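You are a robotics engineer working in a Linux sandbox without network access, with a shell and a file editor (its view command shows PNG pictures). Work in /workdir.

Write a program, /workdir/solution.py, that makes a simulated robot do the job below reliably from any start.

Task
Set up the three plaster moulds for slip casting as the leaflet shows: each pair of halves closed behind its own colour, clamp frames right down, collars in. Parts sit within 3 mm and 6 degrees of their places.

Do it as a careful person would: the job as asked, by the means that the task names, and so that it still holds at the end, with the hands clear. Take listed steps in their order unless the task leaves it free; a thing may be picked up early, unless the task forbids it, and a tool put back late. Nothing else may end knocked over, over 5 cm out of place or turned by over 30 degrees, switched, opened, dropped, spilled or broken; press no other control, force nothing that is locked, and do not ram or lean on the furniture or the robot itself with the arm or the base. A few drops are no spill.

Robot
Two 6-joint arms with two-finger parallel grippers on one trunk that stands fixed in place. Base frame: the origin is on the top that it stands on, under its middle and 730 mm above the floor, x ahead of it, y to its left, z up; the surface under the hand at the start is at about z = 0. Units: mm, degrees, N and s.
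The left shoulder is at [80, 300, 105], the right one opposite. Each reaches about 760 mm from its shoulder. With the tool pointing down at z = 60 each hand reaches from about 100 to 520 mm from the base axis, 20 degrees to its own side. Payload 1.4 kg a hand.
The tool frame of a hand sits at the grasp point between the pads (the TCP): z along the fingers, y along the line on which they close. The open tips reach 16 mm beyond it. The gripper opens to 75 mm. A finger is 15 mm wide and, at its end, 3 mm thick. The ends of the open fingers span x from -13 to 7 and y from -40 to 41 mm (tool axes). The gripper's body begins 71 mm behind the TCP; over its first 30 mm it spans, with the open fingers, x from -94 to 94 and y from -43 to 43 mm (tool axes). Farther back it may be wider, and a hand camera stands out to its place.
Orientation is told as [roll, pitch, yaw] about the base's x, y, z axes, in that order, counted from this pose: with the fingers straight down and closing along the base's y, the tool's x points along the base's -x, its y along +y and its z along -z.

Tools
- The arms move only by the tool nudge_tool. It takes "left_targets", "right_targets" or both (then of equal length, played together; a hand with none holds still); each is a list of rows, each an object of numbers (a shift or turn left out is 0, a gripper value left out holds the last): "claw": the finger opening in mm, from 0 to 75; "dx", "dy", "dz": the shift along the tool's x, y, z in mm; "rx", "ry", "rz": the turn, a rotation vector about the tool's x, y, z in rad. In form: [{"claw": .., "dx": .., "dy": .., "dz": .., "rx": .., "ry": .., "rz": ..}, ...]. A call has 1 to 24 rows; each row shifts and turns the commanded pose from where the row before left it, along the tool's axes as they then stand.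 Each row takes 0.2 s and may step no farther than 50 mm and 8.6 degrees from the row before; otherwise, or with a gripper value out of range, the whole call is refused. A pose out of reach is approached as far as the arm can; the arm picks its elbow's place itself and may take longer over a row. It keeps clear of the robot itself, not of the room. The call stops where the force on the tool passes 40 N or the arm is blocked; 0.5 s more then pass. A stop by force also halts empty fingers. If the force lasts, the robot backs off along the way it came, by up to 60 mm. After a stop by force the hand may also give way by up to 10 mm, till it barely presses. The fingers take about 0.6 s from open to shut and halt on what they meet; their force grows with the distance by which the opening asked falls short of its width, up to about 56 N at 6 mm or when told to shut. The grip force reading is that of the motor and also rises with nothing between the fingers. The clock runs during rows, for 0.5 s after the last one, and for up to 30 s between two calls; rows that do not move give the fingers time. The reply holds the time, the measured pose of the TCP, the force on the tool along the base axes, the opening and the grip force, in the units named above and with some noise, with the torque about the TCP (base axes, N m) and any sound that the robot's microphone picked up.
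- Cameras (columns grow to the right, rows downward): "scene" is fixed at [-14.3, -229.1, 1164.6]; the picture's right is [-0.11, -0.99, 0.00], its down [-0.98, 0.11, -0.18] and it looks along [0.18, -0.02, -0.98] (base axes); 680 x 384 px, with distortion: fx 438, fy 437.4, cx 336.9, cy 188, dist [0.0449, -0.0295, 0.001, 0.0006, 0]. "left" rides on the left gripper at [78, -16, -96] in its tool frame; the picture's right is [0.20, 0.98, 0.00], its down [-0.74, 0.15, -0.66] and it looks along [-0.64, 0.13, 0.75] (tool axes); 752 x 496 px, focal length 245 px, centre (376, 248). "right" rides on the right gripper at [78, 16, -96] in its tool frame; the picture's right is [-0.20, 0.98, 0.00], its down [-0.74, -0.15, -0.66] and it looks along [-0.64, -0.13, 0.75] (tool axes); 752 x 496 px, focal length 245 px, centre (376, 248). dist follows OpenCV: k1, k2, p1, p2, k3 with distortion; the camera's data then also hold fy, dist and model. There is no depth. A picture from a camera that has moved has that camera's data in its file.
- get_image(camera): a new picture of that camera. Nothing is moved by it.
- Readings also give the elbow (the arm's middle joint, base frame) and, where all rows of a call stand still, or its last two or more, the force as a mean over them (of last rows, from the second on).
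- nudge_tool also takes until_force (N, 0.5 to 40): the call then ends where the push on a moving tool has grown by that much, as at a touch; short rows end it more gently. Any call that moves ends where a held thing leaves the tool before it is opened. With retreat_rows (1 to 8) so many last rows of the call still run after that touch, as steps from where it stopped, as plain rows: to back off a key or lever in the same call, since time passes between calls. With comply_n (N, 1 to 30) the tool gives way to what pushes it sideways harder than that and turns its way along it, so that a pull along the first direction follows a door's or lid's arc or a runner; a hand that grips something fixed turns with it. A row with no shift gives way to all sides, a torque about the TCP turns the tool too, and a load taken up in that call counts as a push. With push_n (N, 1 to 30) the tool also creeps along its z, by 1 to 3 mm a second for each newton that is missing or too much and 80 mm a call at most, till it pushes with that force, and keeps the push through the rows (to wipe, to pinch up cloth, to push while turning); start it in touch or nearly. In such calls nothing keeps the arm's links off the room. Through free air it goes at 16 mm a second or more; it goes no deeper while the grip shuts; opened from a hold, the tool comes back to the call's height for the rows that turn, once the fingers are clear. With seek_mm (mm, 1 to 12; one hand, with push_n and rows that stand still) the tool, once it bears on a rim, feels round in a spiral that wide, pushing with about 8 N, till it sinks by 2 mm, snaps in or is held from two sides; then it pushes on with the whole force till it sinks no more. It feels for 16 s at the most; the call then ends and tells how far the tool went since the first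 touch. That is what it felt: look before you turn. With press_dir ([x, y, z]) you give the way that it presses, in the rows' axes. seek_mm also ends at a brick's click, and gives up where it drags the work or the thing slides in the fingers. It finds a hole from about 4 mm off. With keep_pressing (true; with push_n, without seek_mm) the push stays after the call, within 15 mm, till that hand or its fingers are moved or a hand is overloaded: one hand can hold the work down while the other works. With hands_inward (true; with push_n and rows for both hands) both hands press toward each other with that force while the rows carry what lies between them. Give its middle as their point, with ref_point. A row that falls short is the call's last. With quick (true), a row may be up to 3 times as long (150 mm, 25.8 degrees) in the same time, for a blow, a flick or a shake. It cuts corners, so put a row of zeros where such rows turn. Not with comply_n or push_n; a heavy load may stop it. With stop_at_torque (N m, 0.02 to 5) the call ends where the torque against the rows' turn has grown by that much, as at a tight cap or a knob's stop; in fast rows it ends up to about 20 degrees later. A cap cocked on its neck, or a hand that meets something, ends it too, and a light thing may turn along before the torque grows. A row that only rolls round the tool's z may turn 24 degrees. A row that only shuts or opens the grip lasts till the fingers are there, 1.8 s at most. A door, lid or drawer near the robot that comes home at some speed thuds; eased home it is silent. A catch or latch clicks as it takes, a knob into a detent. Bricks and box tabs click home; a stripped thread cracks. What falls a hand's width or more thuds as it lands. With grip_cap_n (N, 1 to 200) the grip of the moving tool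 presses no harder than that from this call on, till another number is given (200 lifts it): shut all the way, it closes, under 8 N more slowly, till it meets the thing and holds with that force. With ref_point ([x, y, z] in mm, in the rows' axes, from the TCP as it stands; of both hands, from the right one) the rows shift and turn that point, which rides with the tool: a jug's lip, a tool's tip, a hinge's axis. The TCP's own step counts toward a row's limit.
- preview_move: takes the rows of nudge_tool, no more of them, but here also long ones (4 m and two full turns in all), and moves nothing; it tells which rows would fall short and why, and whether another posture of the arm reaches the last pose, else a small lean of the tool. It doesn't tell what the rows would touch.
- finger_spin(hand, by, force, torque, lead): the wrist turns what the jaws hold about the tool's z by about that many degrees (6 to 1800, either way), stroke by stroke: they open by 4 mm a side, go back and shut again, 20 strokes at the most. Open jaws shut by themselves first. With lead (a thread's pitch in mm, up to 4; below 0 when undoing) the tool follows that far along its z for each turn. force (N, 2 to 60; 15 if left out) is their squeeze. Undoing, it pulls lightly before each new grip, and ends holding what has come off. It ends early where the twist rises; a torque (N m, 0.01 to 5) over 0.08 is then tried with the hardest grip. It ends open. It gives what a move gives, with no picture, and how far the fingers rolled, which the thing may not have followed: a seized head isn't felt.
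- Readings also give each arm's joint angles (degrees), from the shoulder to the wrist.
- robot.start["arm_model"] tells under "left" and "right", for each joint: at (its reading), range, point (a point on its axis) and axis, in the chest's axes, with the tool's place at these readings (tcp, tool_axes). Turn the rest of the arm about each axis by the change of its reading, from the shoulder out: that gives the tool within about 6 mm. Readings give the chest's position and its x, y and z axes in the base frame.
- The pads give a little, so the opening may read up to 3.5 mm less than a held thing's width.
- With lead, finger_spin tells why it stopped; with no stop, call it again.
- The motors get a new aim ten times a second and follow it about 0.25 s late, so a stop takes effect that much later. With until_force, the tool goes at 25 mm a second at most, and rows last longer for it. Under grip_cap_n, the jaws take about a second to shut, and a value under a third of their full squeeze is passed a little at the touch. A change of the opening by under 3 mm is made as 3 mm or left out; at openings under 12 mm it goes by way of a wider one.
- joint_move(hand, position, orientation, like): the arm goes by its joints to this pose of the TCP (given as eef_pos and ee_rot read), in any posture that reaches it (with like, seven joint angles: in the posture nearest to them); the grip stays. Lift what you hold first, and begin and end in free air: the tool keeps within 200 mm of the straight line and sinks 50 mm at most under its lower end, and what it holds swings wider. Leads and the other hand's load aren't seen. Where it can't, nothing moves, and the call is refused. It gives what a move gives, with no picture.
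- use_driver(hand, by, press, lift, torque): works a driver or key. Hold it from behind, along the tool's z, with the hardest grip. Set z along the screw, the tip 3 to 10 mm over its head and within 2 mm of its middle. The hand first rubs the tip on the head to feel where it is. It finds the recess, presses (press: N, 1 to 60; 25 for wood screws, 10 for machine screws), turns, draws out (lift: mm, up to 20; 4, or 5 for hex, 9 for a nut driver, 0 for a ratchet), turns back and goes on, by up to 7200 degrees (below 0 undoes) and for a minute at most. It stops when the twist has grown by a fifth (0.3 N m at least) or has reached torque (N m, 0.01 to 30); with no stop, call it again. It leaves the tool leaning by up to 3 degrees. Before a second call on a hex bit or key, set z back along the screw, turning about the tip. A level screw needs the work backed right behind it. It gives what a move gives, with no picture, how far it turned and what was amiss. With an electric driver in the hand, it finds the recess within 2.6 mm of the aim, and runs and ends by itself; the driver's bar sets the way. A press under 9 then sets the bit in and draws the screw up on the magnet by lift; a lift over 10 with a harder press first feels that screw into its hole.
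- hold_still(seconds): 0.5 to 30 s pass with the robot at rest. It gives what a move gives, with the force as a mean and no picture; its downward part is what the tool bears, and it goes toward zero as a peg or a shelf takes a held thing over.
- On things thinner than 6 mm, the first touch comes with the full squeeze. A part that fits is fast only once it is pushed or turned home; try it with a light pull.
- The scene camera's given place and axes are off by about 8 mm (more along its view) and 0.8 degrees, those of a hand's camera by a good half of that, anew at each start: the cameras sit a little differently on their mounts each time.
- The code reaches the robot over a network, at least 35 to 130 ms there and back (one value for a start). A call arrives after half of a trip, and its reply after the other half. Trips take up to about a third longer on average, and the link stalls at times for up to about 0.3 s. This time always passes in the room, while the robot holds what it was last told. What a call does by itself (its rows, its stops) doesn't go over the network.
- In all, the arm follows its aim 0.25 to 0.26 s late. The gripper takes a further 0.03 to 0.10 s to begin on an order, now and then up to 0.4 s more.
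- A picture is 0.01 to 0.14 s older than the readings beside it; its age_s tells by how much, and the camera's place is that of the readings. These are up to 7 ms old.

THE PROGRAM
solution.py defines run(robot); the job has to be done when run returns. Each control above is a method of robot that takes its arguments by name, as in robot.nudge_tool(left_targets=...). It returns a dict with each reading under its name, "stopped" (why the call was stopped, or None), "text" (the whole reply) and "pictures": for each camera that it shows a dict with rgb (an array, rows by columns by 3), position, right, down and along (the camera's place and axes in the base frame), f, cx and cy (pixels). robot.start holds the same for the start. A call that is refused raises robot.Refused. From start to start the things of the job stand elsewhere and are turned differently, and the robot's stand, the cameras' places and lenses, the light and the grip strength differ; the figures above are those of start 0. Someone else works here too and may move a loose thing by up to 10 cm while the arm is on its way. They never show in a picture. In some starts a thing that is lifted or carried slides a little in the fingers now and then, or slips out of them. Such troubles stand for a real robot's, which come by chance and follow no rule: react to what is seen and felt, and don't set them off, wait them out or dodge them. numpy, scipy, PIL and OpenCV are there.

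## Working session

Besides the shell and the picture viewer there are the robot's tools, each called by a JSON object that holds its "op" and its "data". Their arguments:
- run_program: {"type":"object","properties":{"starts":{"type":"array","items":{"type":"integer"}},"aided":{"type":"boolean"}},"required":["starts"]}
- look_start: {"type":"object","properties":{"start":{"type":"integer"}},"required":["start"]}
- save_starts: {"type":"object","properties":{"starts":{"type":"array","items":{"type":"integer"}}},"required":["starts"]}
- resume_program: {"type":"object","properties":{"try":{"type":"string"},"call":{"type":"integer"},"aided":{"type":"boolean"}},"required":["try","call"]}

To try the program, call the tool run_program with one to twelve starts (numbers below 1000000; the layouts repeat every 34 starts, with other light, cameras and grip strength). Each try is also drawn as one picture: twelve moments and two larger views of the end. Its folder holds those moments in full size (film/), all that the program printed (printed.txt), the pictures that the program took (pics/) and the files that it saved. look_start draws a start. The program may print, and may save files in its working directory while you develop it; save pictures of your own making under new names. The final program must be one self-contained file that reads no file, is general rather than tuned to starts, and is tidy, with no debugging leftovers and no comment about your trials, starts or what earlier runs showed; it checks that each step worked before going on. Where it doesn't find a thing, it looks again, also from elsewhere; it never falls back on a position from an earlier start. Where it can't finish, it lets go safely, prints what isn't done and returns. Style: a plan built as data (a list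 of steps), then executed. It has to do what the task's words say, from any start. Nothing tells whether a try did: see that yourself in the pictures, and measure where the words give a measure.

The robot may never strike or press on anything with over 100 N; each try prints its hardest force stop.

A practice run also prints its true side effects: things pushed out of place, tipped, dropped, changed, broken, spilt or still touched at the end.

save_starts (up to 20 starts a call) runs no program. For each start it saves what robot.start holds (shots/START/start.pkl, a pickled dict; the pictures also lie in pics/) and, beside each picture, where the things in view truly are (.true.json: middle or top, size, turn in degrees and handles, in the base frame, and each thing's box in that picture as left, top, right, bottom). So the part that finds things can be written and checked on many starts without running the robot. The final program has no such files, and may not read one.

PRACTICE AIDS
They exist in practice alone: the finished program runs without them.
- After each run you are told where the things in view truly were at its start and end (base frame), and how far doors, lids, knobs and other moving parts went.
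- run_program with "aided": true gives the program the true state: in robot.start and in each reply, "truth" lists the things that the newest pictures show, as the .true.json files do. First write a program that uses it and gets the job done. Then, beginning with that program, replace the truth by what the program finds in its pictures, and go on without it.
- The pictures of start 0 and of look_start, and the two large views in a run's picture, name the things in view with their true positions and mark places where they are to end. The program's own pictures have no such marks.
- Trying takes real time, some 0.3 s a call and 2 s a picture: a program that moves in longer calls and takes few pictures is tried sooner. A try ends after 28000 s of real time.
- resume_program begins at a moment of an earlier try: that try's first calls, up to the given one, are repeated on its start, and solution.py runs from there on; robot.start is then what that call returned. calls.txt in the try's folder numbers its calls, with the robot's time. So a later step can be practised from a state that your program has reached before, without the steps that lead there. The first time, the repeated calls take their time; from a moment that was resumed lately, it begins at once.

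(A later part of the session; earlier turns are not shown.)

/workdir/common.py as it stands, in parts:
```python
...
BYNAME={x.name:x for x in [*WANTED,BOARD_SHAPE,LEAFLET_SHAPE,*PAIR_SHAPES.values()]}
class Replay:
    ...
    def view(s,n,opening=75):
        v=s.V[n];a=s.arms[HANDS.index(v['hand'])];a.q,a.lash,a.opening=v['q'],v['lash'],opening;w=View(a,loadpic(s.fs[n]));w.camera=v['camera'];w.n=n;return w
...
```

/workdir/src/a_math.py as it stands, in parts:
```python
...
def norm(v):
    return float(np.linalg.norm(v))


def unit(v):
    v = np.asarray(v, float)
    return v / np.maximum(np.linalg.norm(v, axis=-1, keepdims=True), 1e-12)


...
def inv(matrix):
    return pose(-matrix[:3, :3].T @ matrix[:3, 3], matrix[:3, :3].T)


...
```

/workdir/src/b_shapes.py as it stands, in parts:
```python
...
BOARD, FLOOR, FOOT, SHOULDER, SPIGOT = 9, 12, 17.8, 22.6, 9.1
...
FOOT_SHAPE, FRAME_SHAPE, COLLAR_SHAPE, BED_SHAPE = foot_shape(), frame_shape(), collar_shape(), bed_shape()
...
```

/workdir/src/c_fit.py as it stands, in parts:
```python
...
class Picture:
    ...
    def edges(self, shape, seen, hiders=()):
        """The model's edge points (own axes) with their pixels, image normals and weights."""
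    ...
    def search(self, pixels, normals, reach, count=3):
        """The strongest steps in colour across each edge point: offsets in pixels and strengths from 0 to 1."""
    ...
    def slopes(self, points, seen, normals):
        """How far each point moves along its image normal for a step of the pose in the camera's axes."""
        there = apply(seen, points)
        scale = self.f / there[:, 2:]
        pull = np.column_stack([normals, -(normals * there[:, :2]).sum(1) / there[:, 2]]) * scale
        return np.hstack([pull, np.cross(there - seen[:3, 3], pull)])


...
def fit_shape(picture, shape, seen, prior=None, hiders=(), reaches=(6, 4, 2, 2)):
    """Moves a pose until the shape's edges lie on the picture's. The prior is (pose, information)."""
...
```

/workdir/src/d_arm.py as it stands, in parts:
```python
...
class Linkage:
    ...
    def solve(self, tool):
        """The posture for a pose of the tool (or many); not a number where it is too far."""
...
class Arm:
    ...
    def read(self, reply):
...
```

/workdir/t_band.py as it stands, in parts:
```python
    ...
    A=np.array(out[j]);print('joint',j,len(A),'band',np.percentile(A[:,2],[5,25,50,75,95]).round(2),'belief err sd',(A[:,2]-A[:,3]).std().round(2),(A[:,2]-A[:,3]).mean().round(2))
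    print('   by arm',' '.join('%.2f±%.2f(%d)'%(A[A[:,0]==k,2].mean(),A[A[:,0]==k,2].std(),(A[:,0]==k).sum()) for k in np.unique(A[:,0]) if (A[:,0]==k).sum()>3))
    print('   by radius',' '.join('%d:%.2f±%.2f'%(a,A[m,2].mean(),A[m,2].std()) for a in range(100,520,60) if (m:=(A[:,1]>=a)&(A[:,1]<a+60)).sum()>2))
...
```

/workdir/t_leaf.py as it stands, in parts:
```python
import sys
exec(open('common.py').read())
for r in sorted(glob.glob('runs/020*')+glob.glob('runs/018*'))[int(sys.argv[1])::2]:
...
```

```bash
cd /workdir && export OMP_NUM_THREADS=1 OPENBLAS_NUM_THREADS=1; grep -n "def visible_edges" -A22 src/c_fit.py; cat > t_marks.py <<'E'
# t_marks.py name: joint estimate of a few model parameters over logged fits
import sys
exec(open('common.py').read())
def params(shape,P):
    # displacement fields (n,3) for each parameter
    idx=[np.linalg.norm(shape.points-p,axis=1).argmin() for p in P];F,O=shape.faces[idx],shape.others[idx];mark=shape.weights[idx]>2
    out={}
    if shape is BED_SHAPE:
        out['mark z']=mark[:,None]*Z;out['mark y']=mark[:,None]*Y
        out['mark w']=mark[:,None]*Y*((P[:,1]+38.7)/5.5)[:,None]
        out['outer round']=(~mark&((P[:,1]<-47)|(P[:,1]>41)|(abs(P[:,0])>159)))[:,None]*-unit(F+O)
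        out['front y']=(~mark&(P[:,1]<-47.9))[:,None]*Y;out['back y']=(~mark&(P[:,1]>41.9))[:,None]*Y
        out['bottom z']=(P[:,2]<1)[:,None]*Z;out['floor z']=(abs(P[:,2]-12)<.1)[:,None]*Z
        out['pocket round']=(~mark&(abs(P[:,1])<29.5)&(abs(P[:,0])<140)&(P[:,2]>17))[:,None]*-unit(F+O)
    else:
        top=shape.outline[:,2].max();tm=mark&(P[:,2]>top-.1);sx=np.sign(P[:,:1])
        out['top mark z']=tm[:,None]*Z;out['top mark x']=tm[:,None]*X*sx;out['side mark x']=(mark&~tm)[:,None]*X*sx;out['side mark z']=(mark&~tm)[:,None]*Z
        r=np.hypot(P[:,0],P[:,1]);neck=~mark&(abs(r-10.5)<.1)&(P[:,2]>top-.1)
        out['neck r']=neck[:,None]*P*(1,1,0)/10.5;out['neck z']=neck[:,None]*Z
        out['top edge']=(~mark&~neck&(P[:,2]>top-.1))[:,None]*-unit(O);out['bevel z']=(abs(P[:,2]-top+3.4)<.05)[:,None]*Z
        out['step round']=(abs(P[:,2]-top+SHOULDER)<.05)[:,None]*-unit(F+O);out['bottom z']=(P[:,2]<.05)[:,None]*Z
    return out
want=sys.argv[1];A=b=0;N=0
for r in sorted(glob.glob('runs/021*')):
    R=Replay(os.path.basename(r));c=[]
    for n,v in R.V.items():
        for name,seen,sup,L,_ in v['fits']:
            if want in name and sup>.8 and norm(seen[:3,3])<(260 if want=='bed' else 190) and L>100: c.append((n,name,seen))
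    for n,name,seen in c[::max(1,len(c)//14)]:
        v=R.V[n];w=R.view(n,60);sh=BYNAME[name];hid=[(BYNAME[a],T) for a,T in v['load']]+[(BYNAME[f[0]],f[1]) for f in v['fits'] if f[1] is not seen and f[0]!='board' and (want=='bed' or f[0]!='bed')]
        seen=fit_shape(w,sh,seen,hiders=hid,reaches=(2,2)).seen
        P,px,nm,wt=w.edges(sh,seen,hid)
        if len(P)<50: continue
        where,st=w.search(px,nm,2);bel=st*np.exp(-.5*(where/.9)**2);k=bel.argmax(1);g=where[np.arange(len(k)),k];W=bel.max(1)*wt
        S=w.slopes(P,seen,nm);pr=params(sh,P);Q=np.column_stack([(S[:,:3]*(d@seen[:3,:3].T)).sum(1) for d in pr.values()])
        J=np.hstack([S,Q]);H=J.T*W@J;h=J.T*W@g;K=np.linalg.solve(H[:6,:6]+1e-3*np.eye(6),H[:6,6:])
        A=A+H[6:,6:]-H[6:,:6]@K;b=b+h[6:]-K.T@h[:6];N+=1
C=np.linalg.inv(A+np.eye(len(b))*4);print(want,N,{k:'%.2f±%.2f'%(x,s) for k,x,s in zip(pr,C@b,np.sqrt(np.diag(C)))})
E
python t_marks.py bed & (python t_marks.py half; python t_marks.py pair); wait
```

```text
16:def visible_edges(shape, eye):
17-    """Points, tangents and weights of the edges that show from an eye given in the shape's axes."""
18-    view = unit(eye - shape.points)
19-    a, b = (view * shape.faces).sum(1), (view * shape.others).sum(1)
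20-    front, back = np.maximum(a, b), np.minimum(a, b)
21-    rim = back < 0.0
22-    keep = (front > 0.12) & (rim | ((back > 0.15) & (shape.weights > 0)))
23-    points, tangents = shape.points[keep], shape.tangents[keep]
24-    weights = (np.abs(shape.weights) * np.where(rim, 1, 0.6))[keep]
25-    for radius, low, high in shape.barrels:
26-        reach = math.hypot(eye[0], eye[1])
27-        if reach > radius + 1:
28-            heights = np.linspace(low + 2, high - 2, 5)
29-            for turn in math.atan2(eye[1], eye[0]) + np.array([-1, 1]) * math.acos(radius / reach):
30-                points = np.vstack([points, [(radius * math.cos(turn), radius * math.sin(turn), z) for z in heights]])
31-                tangents, weights = np.vstack([tangents, np.tile(Z, (5, 1))]), np.r_[weights, np.ones(5)]
32-    hidden = np.zeros(len(points), bool)
33-    for planes in shape.planes:
34-        hidden |= blocked(planes, eye, points)
35-    return points[~hidden], tangents[~hidden], weights[~hidden]
36-
37-
38-def disc(radius):
half 201 {'top mark z': '-0.06±0.01', 'top mark x': '0.04±0.01', 'side mark x': '-0.05±0.02', 'side mark z': '-0.44±0.04', 'neck r': '0.11±0.01', 'neck z': '-0.08±0.02', 'top edge': '0.13±0.01', 'bevel z': '-0.11±0.04', 'step round': '-0.04±0.02', 'bottom z': '-0.42±0.05'}
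bed 186 {'mark z': '0.33±0.03', 'mark y': '0.19±0.02', 'mark w': '-0.03±0.01', 'outer round': '0.10±0.03', 'front y': '0.05±0.03', 'back y': '0.05±0.03', 'bottom z': '0.63±0.06', 'floor z': '-0.12±0.09', 'pocket round': '0.18±0.01'}
pair 227 {'top mark z': '-0.05±0.01', 'top mark x': '0.03±0.01', 'side mark x': '-0.02±0.03', 'side mark z': '-0.34±0.04', 'neck r': '0.06±0.01', 'neck z': '-0.11±0.02', 'top edge': '0.15±0.01', 'bevel z': '-0.26±0.03', 'step round': '0.05±0.03', 'bottom z': '-0.42±0.04'}
```

```bash
cd /workdir && ls && wc -l src/*.py && cat src/f_find.py
```

```text
P.json
bias.pkl
build.py
cams.pkl
cast.pkl
cast2.pkl
col.pkl
col2.pkl
common.py
dev.py
e1.py
e2.py
e3.py
fake.py
fingerV.npy
head0.py
kin0.py
kinres.pkl
lg.sh
lint.py
mon.sh
mont.py
o0.txt
o1.txt
obs.pkl
old
pics
pr.pkl
reach.py
runs
scenes
sg.sh
sheet.py
shots
solution.py
src
start0
sub.py
t0.py
t_34.py
t_band.py
t_band2.py
t_bed.py
t_beds.py
t_beh.py
t_bias.py
t_bias2.py
t_board.py
t_cast.py
t_cast2.py
t_cast3.py
t_cast4.py
t_cast5.py
t_cen.py
t_col.py
t_col2.py
t_creep.py
t_crop.py
t_ctl.py
t_ctl2.py
t_ctl3.py
t_dbg.py
t_drift.py
t_end.py
t_err.py
t_face.py
t_find.py
t_find2.py
t_finger.py
t_finger2.py
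t_first.py
t_fitall.py
t_fric.py
t_gap.py
t_guard.py
t_ins.py
t_kin.py
t_kin2.py
t_kin3.py
t_kp.py
t_lash.py
t_leaf.py
t_leaf2.py
t_lk.py
t_load.py
t_map.py
t_marks.py
t_model.py
t_p2.py
t_p3.py
t_p4.py
t_p5.py
t_p6.py
t_p7.py
t_p8.py
t_params.py
t_pinch.py
t_plan.py
t_pr.py
t_probe.py
t_rect.py
t_rel.py
t_res.py
t_sc.py
t_shape.py
t_side.py
t_slant.py
t_still.py
t_trace.py
t_why.py
t_world.py
t_x.py
t_y.py
t_y2.py
t_y3.py
tab.py
tr.py
v
vw.py
x_cap.py
x_ctl.py
x_dev.py
x_one.py
x_probe.py
x_short.py
x_survey.py
    95 src/a_math.py
   232 src/b_shapes.py
   245 src/c_fit.py
   234 src/d_arm.py
   162 src/e_world.py
   451 src/f_find.py
   431 src/g_plan.py
    60 src/h_steps.py
   408 src/i_hands.py
   331 src/j_job.py
  2649 total


# ---------------------------------------------------------------- finding things

CELL = 4.0
CORNER, EXTENT = np.array([-80.0, -840.0]), np.array([200, 420])
GRID = CORNER + CELL * np.moveaxis(np.indices(EXTENT), 0, -1)


def robot_solids(linkage, q):
    """Solids around an arm's links."""
    points = linkage.chain(q)[0]
    knots = np.vstack([np.linspace(a, b, 4, endpoint=False) for a, b in zip(points, points[1:])] + [points[-1]])
    ball = drum([(22, -38), (42, -14), (42, 14), (22, 38)], 8)
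    return [np.vstack([a + ball, b + ball]) for a, b in zip(knots, knots[1:])]


def base_solids(linkage):
    return [linkage.base + drum([(46, 0), (46, 130)]), linkage.base + box((-38, 38), (-102, 102), (0, 5))]


MAST = [drum([(22, z)]) - X * (z - 100) / 4.5 for z in range(100, 500, 50)]
TRUNK = [drum([(52, 0), (52, 40), (36, 115)])] + [np.vstack(pair) for pair in zip(MAST, MAST[1:])]


# Tests on a pixel's tints and on its brightness.
COLOURS = {
    "white": lambda a, b, light: (abs(a - b / 2 - 0.14) < 0.09) & (abs(b - light / 880) < 0.15) & (light > 55),
    "dark": lambda a, b, light: (abs(a - b / 2 - 0.13) < 0.08) & (abs(b - 0.29) < 0.12) & (light < 150),
    "orange": lambda a, b, light: (a < light / 1200 - 0.22) & (b < -0.22) & (a > b - 0.2),
    "red": lambda a, b, light: (a < -0.15) & (a < b - 0.17) & (b > -0.3),
    "green": lambda a, b, light: (a > 0.22) & (a - b / 1.5 > 0.2 + light / 1500) & (b < 0.3),
    "blue": lambda a, b, light: (a > 0.2) & (b > 0.42),
    "brown": lambda a, b, light: (abs(a - b / 2) < 0.05) & (abs(b) < 0.15),
    "wood": lambda a, b, light: (abs(a - b / 2 - 0.18) < 0.13) & (b < light / 900 - 0.13) & (b > -0.35)}


class View(Picture):
    """A hand camera's picture, with the state that the robot was in."""

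    def __init__(self, arm, data, others=()):
        super().__init__(data)
        self.hand, self.linkage, self.mount, self.q, self.lash = arm.hand, arm.linkage, arm.mount, arm.q, arm.lash
        self.gains, self.free = arm.gains, ~self.painted(gripper_solids(arm.opening), inv(self.mount), 3)
        for other in others:
            self.free &= ~self.painted(robot_solids(other.linkage, other.q), inv(self.camera), 4)
            self.free &= ~self.painted(gripper_solids(other.opening), inv(self.camera) @ other.linkage.tool(other.q), 12)
        self.unexplained = self.free.copy()

    def palette(self):
        """For each pixel, one bit for each of the COLOURS."""
        tints = self.tints(self.gains)
        return np.packbits([test(*tints) for test in COLOURS.values()], 0, "little")[0]

    def coloured(self, colour):
        return self.palette & (1 << list(COLOURS).index(colour)) > 0

    def draped(self):
        """Where the red cloth shows; no red mark is that broad."""
        red = cv2.morphologyEx(self.coloured("red").astype(np.uint8), cv2.MORPH_CLOSE, disc(3))
        return cv2.dilate(cv2.erode(red, disc(9)), disc(14)) > 0

    def from_above(self, image, height):
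        """The image as it lies on a level plane, over the grid."""
        back = inv(self.camera)
        plane = np.column_stack([back[:3, 1] * CELL, back[:3, 0] * CELL, apply(back, [*CORNER, height])])
        lens = np.array([[self.f, 0, self.middle[0]], [0, self.f, self.middle[1]], [0, 0, 1]])
        warped = cv2.warpPerspective(image.astype(np.uint8), lens @ plane, tuple(EXTENT[::-1].tolist()),
                                     flags=cv2.INTER_NEAREST | cv2.WARP_INVERSE_MAP)
        return warped * (GRID @ back[2, :2] + back[2, 2] * height + back[2, 3] > 20)

    def likeness(self, shape, fit, hiders=()):
        """How well edges and colours speak for a fit; about 1 for a plain view of the right thing."""
        open_ = self.free & ~self.draped if shape.colour == "white" else self.free.copy()
        for other, seen in hiders:
            if norm(apply(seen, other.centre)) < norm(apply(fit.seen, shape.centre)):
                open_ &= ~self.painted(other.corners, seen)
        body, score = self.painted(shape.corners, fit.seen) & open_, 0.0
        for colour, corners, face in shape.patches:
            if (fit.seen[:3, :3] @ face) @ unit(apply(fit.seen, corners[0])) < -0.15:
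                mark = self.painted([corners], fit.seen) & open_
                score += 16 * ((mark & self.coloured(colour)).sum() - 0.35 * mark.sum())
                body &= ~self.painted([corners], fit.seen, 1)
        score += (body & self.coloured(shape.colour)).sum() - 0.3 * body.sum()
        if shape.colour == "white":
            score -= 10 * sum((body & self.coloured(colour)).sum() for colour in POCKETS)
        size = 42 if shape.colour == "white" else shape.radius
        area = (apply(fit.seen, shape.centre)[2] / self.f) ** 2 / (3 * size ** 2)
        return score * area + (fit.support - 0.5) * fit.length * shape.spacing / (4 * size)


def votes(views, image, height):
    """Over the grid: the share of the views, the near ones first, in which the image is set; and their weight."""
    total = weight = 0
    for view in views:
        nearness = 1 / (1 + (((GRID - view.camera[:2, 3]) ** 2).sum(2) / 280 ** 2) ** 2)
        total = total + nearness * view.from_above(image(view) & view.unexplained, height)
        weight = weight + nearness * view.from_above(view.unexplained, height)
    return (total / (weight + 0.15)).astype(np.float32), weight


def find_board(views):
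    """A first guess of the board's pose."""
    share = votes(views, lambda v: v.coloured("brown"), BOARD)[0] - votes(views, lambda v: v.coloured("wood"), BOARD)[0]
    size = np.ptp(BOARD_SHAPE.outline[:, :2], axis=0) / CELL
    sums = cv2.blur(share, tuple(size[::-1].astype(int).tolist()), borderType=cv2.BORDER_CONSTANT)
    return pose([*GRID.reshape(-1, 2)[sums.argmax()], 0])


def fit_board(view, seen, doubt):
    """Lays the board over the brown in a picture, then onto its edges."""
    rows, columns = np.nonzero(view.free[::9, ::9] & (view.coloured("brown") | view.coloured("wood"))[::9, ::9])
    rays = view.rays(9.0 * np.column_stack([columns, rows]))
    signs = np.where(view.coloured("brown")[9 * rows, 9 * columns], 0.8, -0.15)      # the bed may hide a part of it
    chance, stiffness, half = np.random.default_rng(0), np.linalg.inv(doubt), BOARD_SHAPE.outline.max(0)[:2]

    def worth(step):
        back = inv(stepped(seen, step))
        ways = rays @ back[:3, :3].T
        hits = back[:2, 3] + ways[:, :2] * (back[2, 3] - BOARD) / np.maximum(-ways[:, 2:], 1e-6)
        return signs @ np.clip(0.5 + (half - np.abs(hits)).min(1) / 8, 0, 1) - step @ stiffness @ step / 2

    middle, scatter = np.zeros(6), doubt
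    for _ in range(7):
        best = np.array(sorted(chance.multivariate_normal(middle, scatter, 120), key=worth)[-15:])
        middle, scatter = best.mean(0), 0.8 * np.cov(best.T) + 0.2 * scatter
    return fit_shape(view, BOARD_SHAPE, stepped(seen, middle), (seen, stiffness / 2), reaches=(6, 4, 3, 2, 2))


def in_front(view, shape, place, things):
    """Those of the things that may hide a part of the shape, with their poses in the camera."""
    back = inv(view.camera)
    aim = apply(back @ place, shape.centre)
    hiders = []
    for thing in things:
        other = apply(back, thing.centre)
        gap = norm(other - aim * np.clip(other @ aim / (aim @ aim), 0, 1))
        if thing.shape is not BOARD_SHAPE and not thing.absent and gap < shape.radius + thing.shape.radius:
            hiders.append((thing.shape, back @ thing.pose))
    return hiders


def resting(shape, up, yaw, anchor=None):
    """The pose of a shape that rests on the plane z = 0, one of its axes up and its anchor over the origin."""
    turn = rot(Z * yaw) @ aligning(up, Z)
    middle = turn @ (shape.centre if anchor is None else anchor)
    return pose([-middle[0], -middle[1], -(shape.outline @ turn[2]).min()], turn)


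def on_board(board, points):
    """How far inside the board's outline the points lie."""
    return (BOARD_SHAPE.outline.max(0)[:2] - np.abs(apply(inv(board), points)[..., :2])).min(-1)


def inward(board, spot):
    """The direction in which the board lies from its edge nearest to a spot."""
    return unit([on_board(board, spot + way) - on_board(board, spot) for way in (X, Y, Z)])


def grounds(board, spot):
    """The planes that a thing may rest on at a spot: the board, the table, or the slope across the board's edge."""
    depth = on_board(board, spot)
    planes = [pose([*spot[:2], BOARD * (depth > -10)])]
    if -40 < depth < 10:
        planes.append(pose([*spot[:2], min(BOARD, BOARD + 0.2 * depth)], rot(np.cross(inward(board, spot), Z) * 0.2)))
    return planes


def perches(things, spot, lift):
    """The planes, about so high, on which a fallen thing may lie on top of other things or lean against them."""
    near = [apply(t.pose, shape_points(t.shape)) for t in things if t.shape in PARTS and not t.absent]
    points = np.vstack([[(*spot[:2], 0)], *near])
    if points[np.linalg.norm(points[:, :2] - spot[:2], axis=1) < 45, 2].max() < max(14, lift):
        return []
    level = pose([*spot[:2], BOARD + max(6, lift)])
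    return [level] + [level @ pose(turn=rot(turns(2, yaw * DEG) @ X * 0.4)) for yaw in range(0, 360, 60)]


def clearest(views, spot, radius):
    """The views in the order of how well they show a place."""
    def worth(view):
        there = apply(inv(view.camera), spot + drum([(radius, -10), (radius, 20)], 8))
        return (view.shows(view.pixels(there)) & (there[:, 2] > 20)).mean() ** 3 / max(180, norm(there.mean(0))) \
            * (norm(there.mean(0)) < 520)
    return sorted((view for view in views if worth(view) > 1 / 1400), key=worth, reverse=True)


@dataclass(eq=False)
class Guess:
    shape: Shape
    pose: np.ndarray
    doubt: np.ndarray
    ground: float = 0.0       # the height of what it is taken to lie on
    scores: list = field(default_factory=list)

    def weigh(self, view, things):
        """Fits the guess to one more view."""
        seen, axes = inv(view.camera) @ self.pose, in_axes(view.camera)
        own, hiders = axes @ self.doubt @ axes.T, in_front(view, self.shape, self.pose, things)
        blur = spread(2 + norm(seen[:3, 3]) / 100, 1.5)
        fit = track(view, self.shape, seen, own + blur, hiders)
        self.scores.append(view.likeness(self.shape, fit, hiders))
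        if fit.support > 0.5:
            gain = own @ np.linalg.inv(np.eye(6) + fit.info @ (own + blur))
            self.pose = stepped(self.pose, axes.T @ gain @ (fit.pull - fit.info @ offset(fit.seen, seen)))
            self.doubt = axes.T @ (own - gain @ fit.info @ own) @ axes

    @property
    def score(self):
        lowest = apply(self.pose, self.shape.outline)[:, 2].min()
        misfit = max(0, -4.5 - lowest, lowest - 4.5 - max(BOARD, 1.3 * self.ground))
        return sum(self.scores) / (len(self.scores) + 0.5) - misfit / 20

    def overlaps(self, things):
        inner = apply(self.pose, self.shape.centre + 0.6 * (self.shape.outline - self.shape.centre))
        return any((apply(inv(t.pose), inner) @ planes[:, :3].T + planes[:, 3]).max(1).min() < -3
                   for t in things if not t.absent and t.shape is not BOARD_SHAPE for planes in t.shape.planes)


def find_leaflet(views, board):
    """The pose of the leaflet, which leans somewhere along the board's far edge."""
    ys = np.arange(-400, 401, CELL)
    cells = (apply(board, 215 * X + np.outer(ys, Y))[:, :2] - CORNER) // CELL
    white = votes(views, lambda v: v.coloured("white"), 40)[0][tuple(cells.clip(0, EXTENT - 1).astype(int).T)]
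    middle = ys[np.convolve(white, np.ones(int(np.ptp(LEAFLET_SHAPE.outline[:, 1]) / CELL)), "same").argmax()]
    guess = Guess(LEAFLET_SHAPE, board @ pose((175, middle, 0)), spread((12, 10, 3), (0.3, 3, 1)))
    for view in clearest(views, apply(guess.pose, LEAFLET_SHAPE.centre), 60)[:8]:
        guess.weigh(view, [])
    return guess.pose


def identify(everything, spot, planes, ways, things):
    """The likeliest things at a spot. Each way (a shape, its axis that is up, its point at the spot) is tried."""
    views, tried = clearest(everything, spot, 35), []
    large = ways[0][0] is BED_SHAPE
    doubt = spread((7, 7, 5), 3 if large else 6)
    for view in views[:2]:
        back, near, starts = inv(view.camera), in_front(view, FOOT_SHAPE, pose(spot), things), []
        reach = 4 + 26 * view.f / max(100, apply(back, spot)[2])
        for (shape, up, anchor), ground in itertools.product(ways, planes[:1] if large else planes):
            span = 360 / len(shape.twins) if abs(up[2]) > 0.99 else 360
            tries = [view.slide(shape, back @ ground @ resting(shape, up, yaw * DEG, anchor), reach, near)
                     for yaw in np.arange(0, span, 4 if large else 12)]
            scores = np.array([score for score, _ in tries])
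            peaks = np.flatnonzero((scores >= np.roll(scores, 1)) & (scores >= np.roll(scores, -1)))
            for rank, i in enumerate(peaks[np.argsort(-scores[peaks])][:3]):
                head_start = 0.1 * (rank == 0 and abs(up[2]) > 0.99)
                starts.append((scores[i] + head_start, Guess(shape, view.camera @ tries[i][1], doubt, ground[2, 3])))
        for _, guess in sorted(starts, key=lambda start: -start[0])[:16]:
            guess.weigh(view, things)
            tried.append(guess)
    for count in (8, 3):
        tried = sorted((g for g in tried if not g.overlaps(things)), key=lambda g: -g.score)[:count]
        if tried:
            views = clearest(everything, apply(tried[0].pose, tried[0].shape.centre), 35)[:5]
        for guess in tried:
            guess.scores, guess.doubt = [], doubt / 2
            for view in views:
                guess.weigh(view, things)
    return sorted(tried, key=lambda g: -g.score)


# What gives a thing away: a colour at a height, the size of its blot, the least share of the views, and the shapes.
CLUES = [("green", 24, 7, 0.1, [BED_SHAPE]), ("blue", 24, 7, 0.1, [BED_SHAPE]),
         *((colour, HEIGHTS[colour] + 6, 7, 0.07, [shape]) for colour, shape in HALF_SHAPES.items()),
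         ("white", 24, 12, 0.25, [FOOT_SHAPE, *HALF_SHAPES.values()]),
         ("orange", 17, 20, 0.08, [FRAME_SHAPE]), ("dark", 22, 11, 0.25, [COLLAR_SHAPE])]
WANTED = {BED_SHAPE: 1, FOOT_SHAPE: 3, FRAME_SHAPE: 3, COLLAR_SHAPE: 3, **dict.fromkeys(HALF_SHAPES.values(), 2)}
PARTS = [*WANTED, *PAIR_SHAPES.values()]
SURE, POSSIBLE = 0.55, 0.4
LIFTS = (0, 22, 45, 75)           # how high over the board a fallen thing is looked for


def ways_to_lie(shapes, colour, fallen):
    """What a blot of colour may be: a mark on an upright thing, or the thing itself in any of its resting poses."""
    ways = []
    for shape in shapes:
        marks = [(shape, Z, corners.mean(0)) for name, corners, _ in shape.patches if name == colour]
        ways += marks[:1] or [(shape, up, None) for up in shape.ups + shape.tumbles * fallen]
    return ways


class Sight:
    """Takes pictures, finds things in them and keeps the world up to date."""

    def __init__(self, robot, world):
        self.robot, self.world = robot, world
        self.board = self.leaflet = None
        self.cloth = np.zeros(EXTENT, np.float32)
        self.fixtures = TRUNK + [solid for arm in world.arms for solid in base_solids(arm.linkage)]

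    def snap(self, arm):
        reply = self.robot.get_image(camera=arm.hand)
        view = View(arm, reply["pictures"][arm.hand], [other for other in self.world.arms if other is not arm])
        view.camera = self.world.camera(view)
        note_view(view, reply)  #DEV
        return view

    def settle(self, views):
        """Finds the board and the leaflet, and by the board the errors of the arms."""
        world = self.world
        self.board = world.add(BOARD_SHAPE, find_board(views), spread((25, 25, 0.1), (0.05, 0.05, 2)))
        for view in views:
            world.advance(view)
            seen, _, doubt = world.sight(view, self.board)
            fit = fit_board(view, seen, doubt)
            if fit.support > 0.5 and fit.length > 20:
                world.observe(view, self.board, fit)
        for view in views:
            self.follow(view)
        self.leaflet = world.add(LEAFLET_SHAPE, find_leaflet(views, self.board.pose), spread(1, 0.1))

    def follow(self, view, first=(), hiders=()):
        """Fits the known things to a view; gives the fits of those that should show in it."""
        world, fits = self.world, {}
        world.advance(view)
        view.camera = world.camera(view)
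        for thing in sorted(world.things, key=lambda t: (t not in first, t.shape.radius < 100,
                                                         norm(t.centre - view.camera[:3, 3]))):
            if thing.absent or thing is self.leaflet or norm(thing.centre - view.camera[:3, 3]) > 380 + thing.shape.radius:
                continue
            seen, _, doubt = world.sight(view, thing)
            near = [*in_front(view, thing.shape, thing.pose, set(world.things) - {thing}), *hiders]
            if view.edges(thing.shape, seen, near)[3].sum() < 25:
                continue
            fits[thing] = fit = track(view, thing.shape, seen, doubt, near)
            if len(thing.shape.parts) > 1 and fit.lopsided:
                thing.misses += 1
            elif fit.support > 0.6:
                world.observe(view, thing, fit)
                view.camera, thing.misses = world.camera(view), 0
            elif fit.support < 0.35 and fit.length * thing.shape.spacing > 4 * thing.shape.radius:
                thing.misses += 1
        log_view(view, fits, hiders)  #DEV
        return fits

    def sway(self, bed):
        """How a bed that juts out over the board's edge may rock on it, as a doubt of its pose."""
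        pockets = apply(bed.pose, [(x, 0, 0) for x in POCKETS.values()])
        depths = on_board(self.board.pose, pockets)
        way = inward(self.board.pose, pockets[depths.argmin()])
        pivot = pockets[depths.argmin()] - way * depths.min()
        step = lever(bed.pose[:3, 3] - pivot) @ np.r_[0, 0, 0, np.cross(way, Z)] * 1.5 * DEG
        return np.outer(step, step) * (depths.min() < 12 and depths.max() > -60)

    def seeds(self, views, colour, height, size, least):
        """Spots where the views agree on a colour that no known thing accounts for, the clearest first."""
        share = cv2.GaussianBlur(votes(views, lambda v: v.coloured(colour), height)[0], (0, 0), size / CELL)
        peaks = (share == cv2.dilate(share, np.ones((11, 11), np.uint8))) & (share > least)
        spots = np.column_stack([GRID[peaks], np.full(peaks.sum(), height)])[np.argsort(-share[peaks])]
        behind = apply(inv(self.leaflet.pose), spots)
        return spots[(spots[:, 0] > -45) & (spots[:, 0] < 640) & (on_board(self.board.pose, spots) > -260)
                     & ((behind[:, 0] < -5) | (np.abs(behind[:, 1]) > 235))]

    def account(self, views, things):
        """Masks what is known already; of the bed only its marks, since something may lie on it."""
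        solids = [apply(thing.pose, corners) for thing in things if thing is not self.board and not thing.absent
                  for corners in ([patch[1] for patch in thing.shape.patches] if thing.shape is BED_SHAPE
                                  else thing.shape.corners)]
        for view in views:
            view.unexplained = view.free & ~view.painted(self.fixtures + solids, inv(view.camera), 3)

    def unmoved(self, views):
        """Guesses that the lost things still are where they were."""
        for thing in (thing for thing in self.world.things if thing.lost):
            guess = Guess(thing.shape, thing.pose, spread(3, 2), apply(thing.pose, thing.shape.outline)[:, 2].min())
            for view in clearest(views, thing.centre, 35)[:5]:
                guess.weigh(view, self.world.things)
            if len(guess.scores) > 1 and not guess.overlaps(self.world.things):
                yield guess

    def discover(self, views, wanted, fallen, thorough):
        """Guesses for the things that are wanted (a count for each shape), the surest first."""
        found = [guess for guess in self.unmoved(views) if guess.score > 1.3 * SURE]
        for lift, (colour, height, size, least, shapes) in itertools.product([None, *LIFTS * thorough], CLUES):
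            shapes, tried = [shape for shape in shapes if wanted.get(shape)], []
            for _ in range(2 if lift is not None else 24 if len(shapes) > 1 else 9):
                if all(sum(g.shape is shape and g.score > SURE for g in found) >= wanted[shape] for shape in shapes):
                    break
                things = self.world.things + [Thing(g.shape, g.pose, None) for g in found if g.score > SURE or not fallen]
                self.account(views, things)
                spots = ((spot, grounds(self.board.pose, spot) if lift is None else perches(things, spot, lift))
                         for spot in self.seeds(views, colour, height + (lift or 0), size, least)
                         if all(norm(spot - other) > 20 for other in tried))
                spot, planes = next(((spot, planes) for spot, planes in spots if planes), (None, None))
                if spot is None:
                    break
                best = [guess for guess in identify(views, spot, planes, ways_to_lie(shapes, colour, fallen), things)[:1]
                        if guess.score > (SURE if colour in POCKETS else POSSIBLE)]
                found += best
                if fallen or not best:
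                    tried.append(spot)
        return sorted(found, key=lambda g: -g.score)

    def missing(self):
        counts = {shape: count - sum(t.shape.parts.count(shape) for t in self.world.things if not t.lost)
                  for shape, count in WANTED.items()}
        return {shape: count for shape, count in counts.items() if count}

    def seat(self, shape, place):
        """The pose and its doubt; a thing that lies level on the board or on the table is set down on it."""
        up = shape.up(place)
        level = pose(place[:3, 3], aligning(place[:3, :3] @ up, Z) @ place[:3, :3])
        corners = apply(level, shape.outline)
        lowest = corners[:, 2].min()
        depths = on_board(self.board.pose, corners[corners[:, 2] < lowest + 1])
        if angle(place[:3, :3] @ up, Z) * shape.radius < 4.5 + 2 * (shape is COLLAR_SHAPE) and (
                depths.mean() > 6 or depths.max() < -3):
            ground = BOARD * (depths.mean() > 0)
            if abs(lowest - ground) < 8:
                return shifted(level, (ground - lowest) * Z), spread((6, 6, 0.4), (0.3, 0.3, 3))
        return place, spread((6, 6, 5), 3)

    def take_stock(self, views, least=POSSIBLE, fallen=False, thorough=False):
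        """Looks for what is missing in the views, and enters what it finds in the world."""
        world, found = self.world, []
        for guess in self.discover(views, self.missing(), fallen, thorough):
            if guess.shape in self.missing() and guess.score > least and len(guess.scores) > fallen and not (
                    fallen and guess.overlaps(found)):
                lost = [thing for thing in world.things if thing.lost and thing.shape is guess.shape]
                found.append(min(lost, key=lambda t: norm(t.pose[:3, 3] - guess.pose[:3, 3])) if lost
                             else world.add(guess.shape, guess.pose, guess.doubt))
                world.put(found[-1], guess.pose, guess.doubt)
        for _ in range(2 if found else 0):
            for thing in found:
                world.put(thing, *self.seat(thing.shape, thing.pose))
            for view in views:
                self.follow(view)

    def clutter(self, views):
        """Over the grid, the height of the red cloth that lies about, carved from its outlines."""
        self.account(views, self.world.things)
        blots = {}
        for view in views:
            red = view.coloured("red") & view.unexplained
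            warm = cv2.morphologyEx((red | view.coloured("orange") & view.unexplained).astype(np.uint8),
                                    cv2.MORPH_CLOSE, np.ones((7, 7), np.uint8))
            count, labels = cv2.connectedComponents(warm)
            blots[view] = np.zeros_like(warm)
            for label in np.flatnonzero(np.bincount(labels[red], minlength=count) > 400):
                cv2.fillConvexPoly(blots[view], cv2.convexHull(np.argwhere((labels == label) & red)[:, ::-1]), 1)
        heights = np.zeros(EXTENT, np.float32)
        for height in range(10, 170, 10):
            share, weight = votes(views, lambda v: blots[v] > 0, height)
            heights[(share * (weight + 0.15) > 0.7 * weight) & (weight > 0.15) & (heights == height - 10)] = height
        heights = cv2.morphologyEx(heights, cv2.MORPH_OPEN, disc(3))
        count, labels = cv2.connectedComponents((heights > 0).astype(np.uint8))
        heap = (np.bincount(labels[heights > 70], minlength=count) > 60)[labels] & (heights > 0)
        return heap * np.minimum(heights, 30 + 2.5 * CELL * cv2.distanceTransform(heap.astype(np.uint8), cv2.DIST_L2, 5))
```

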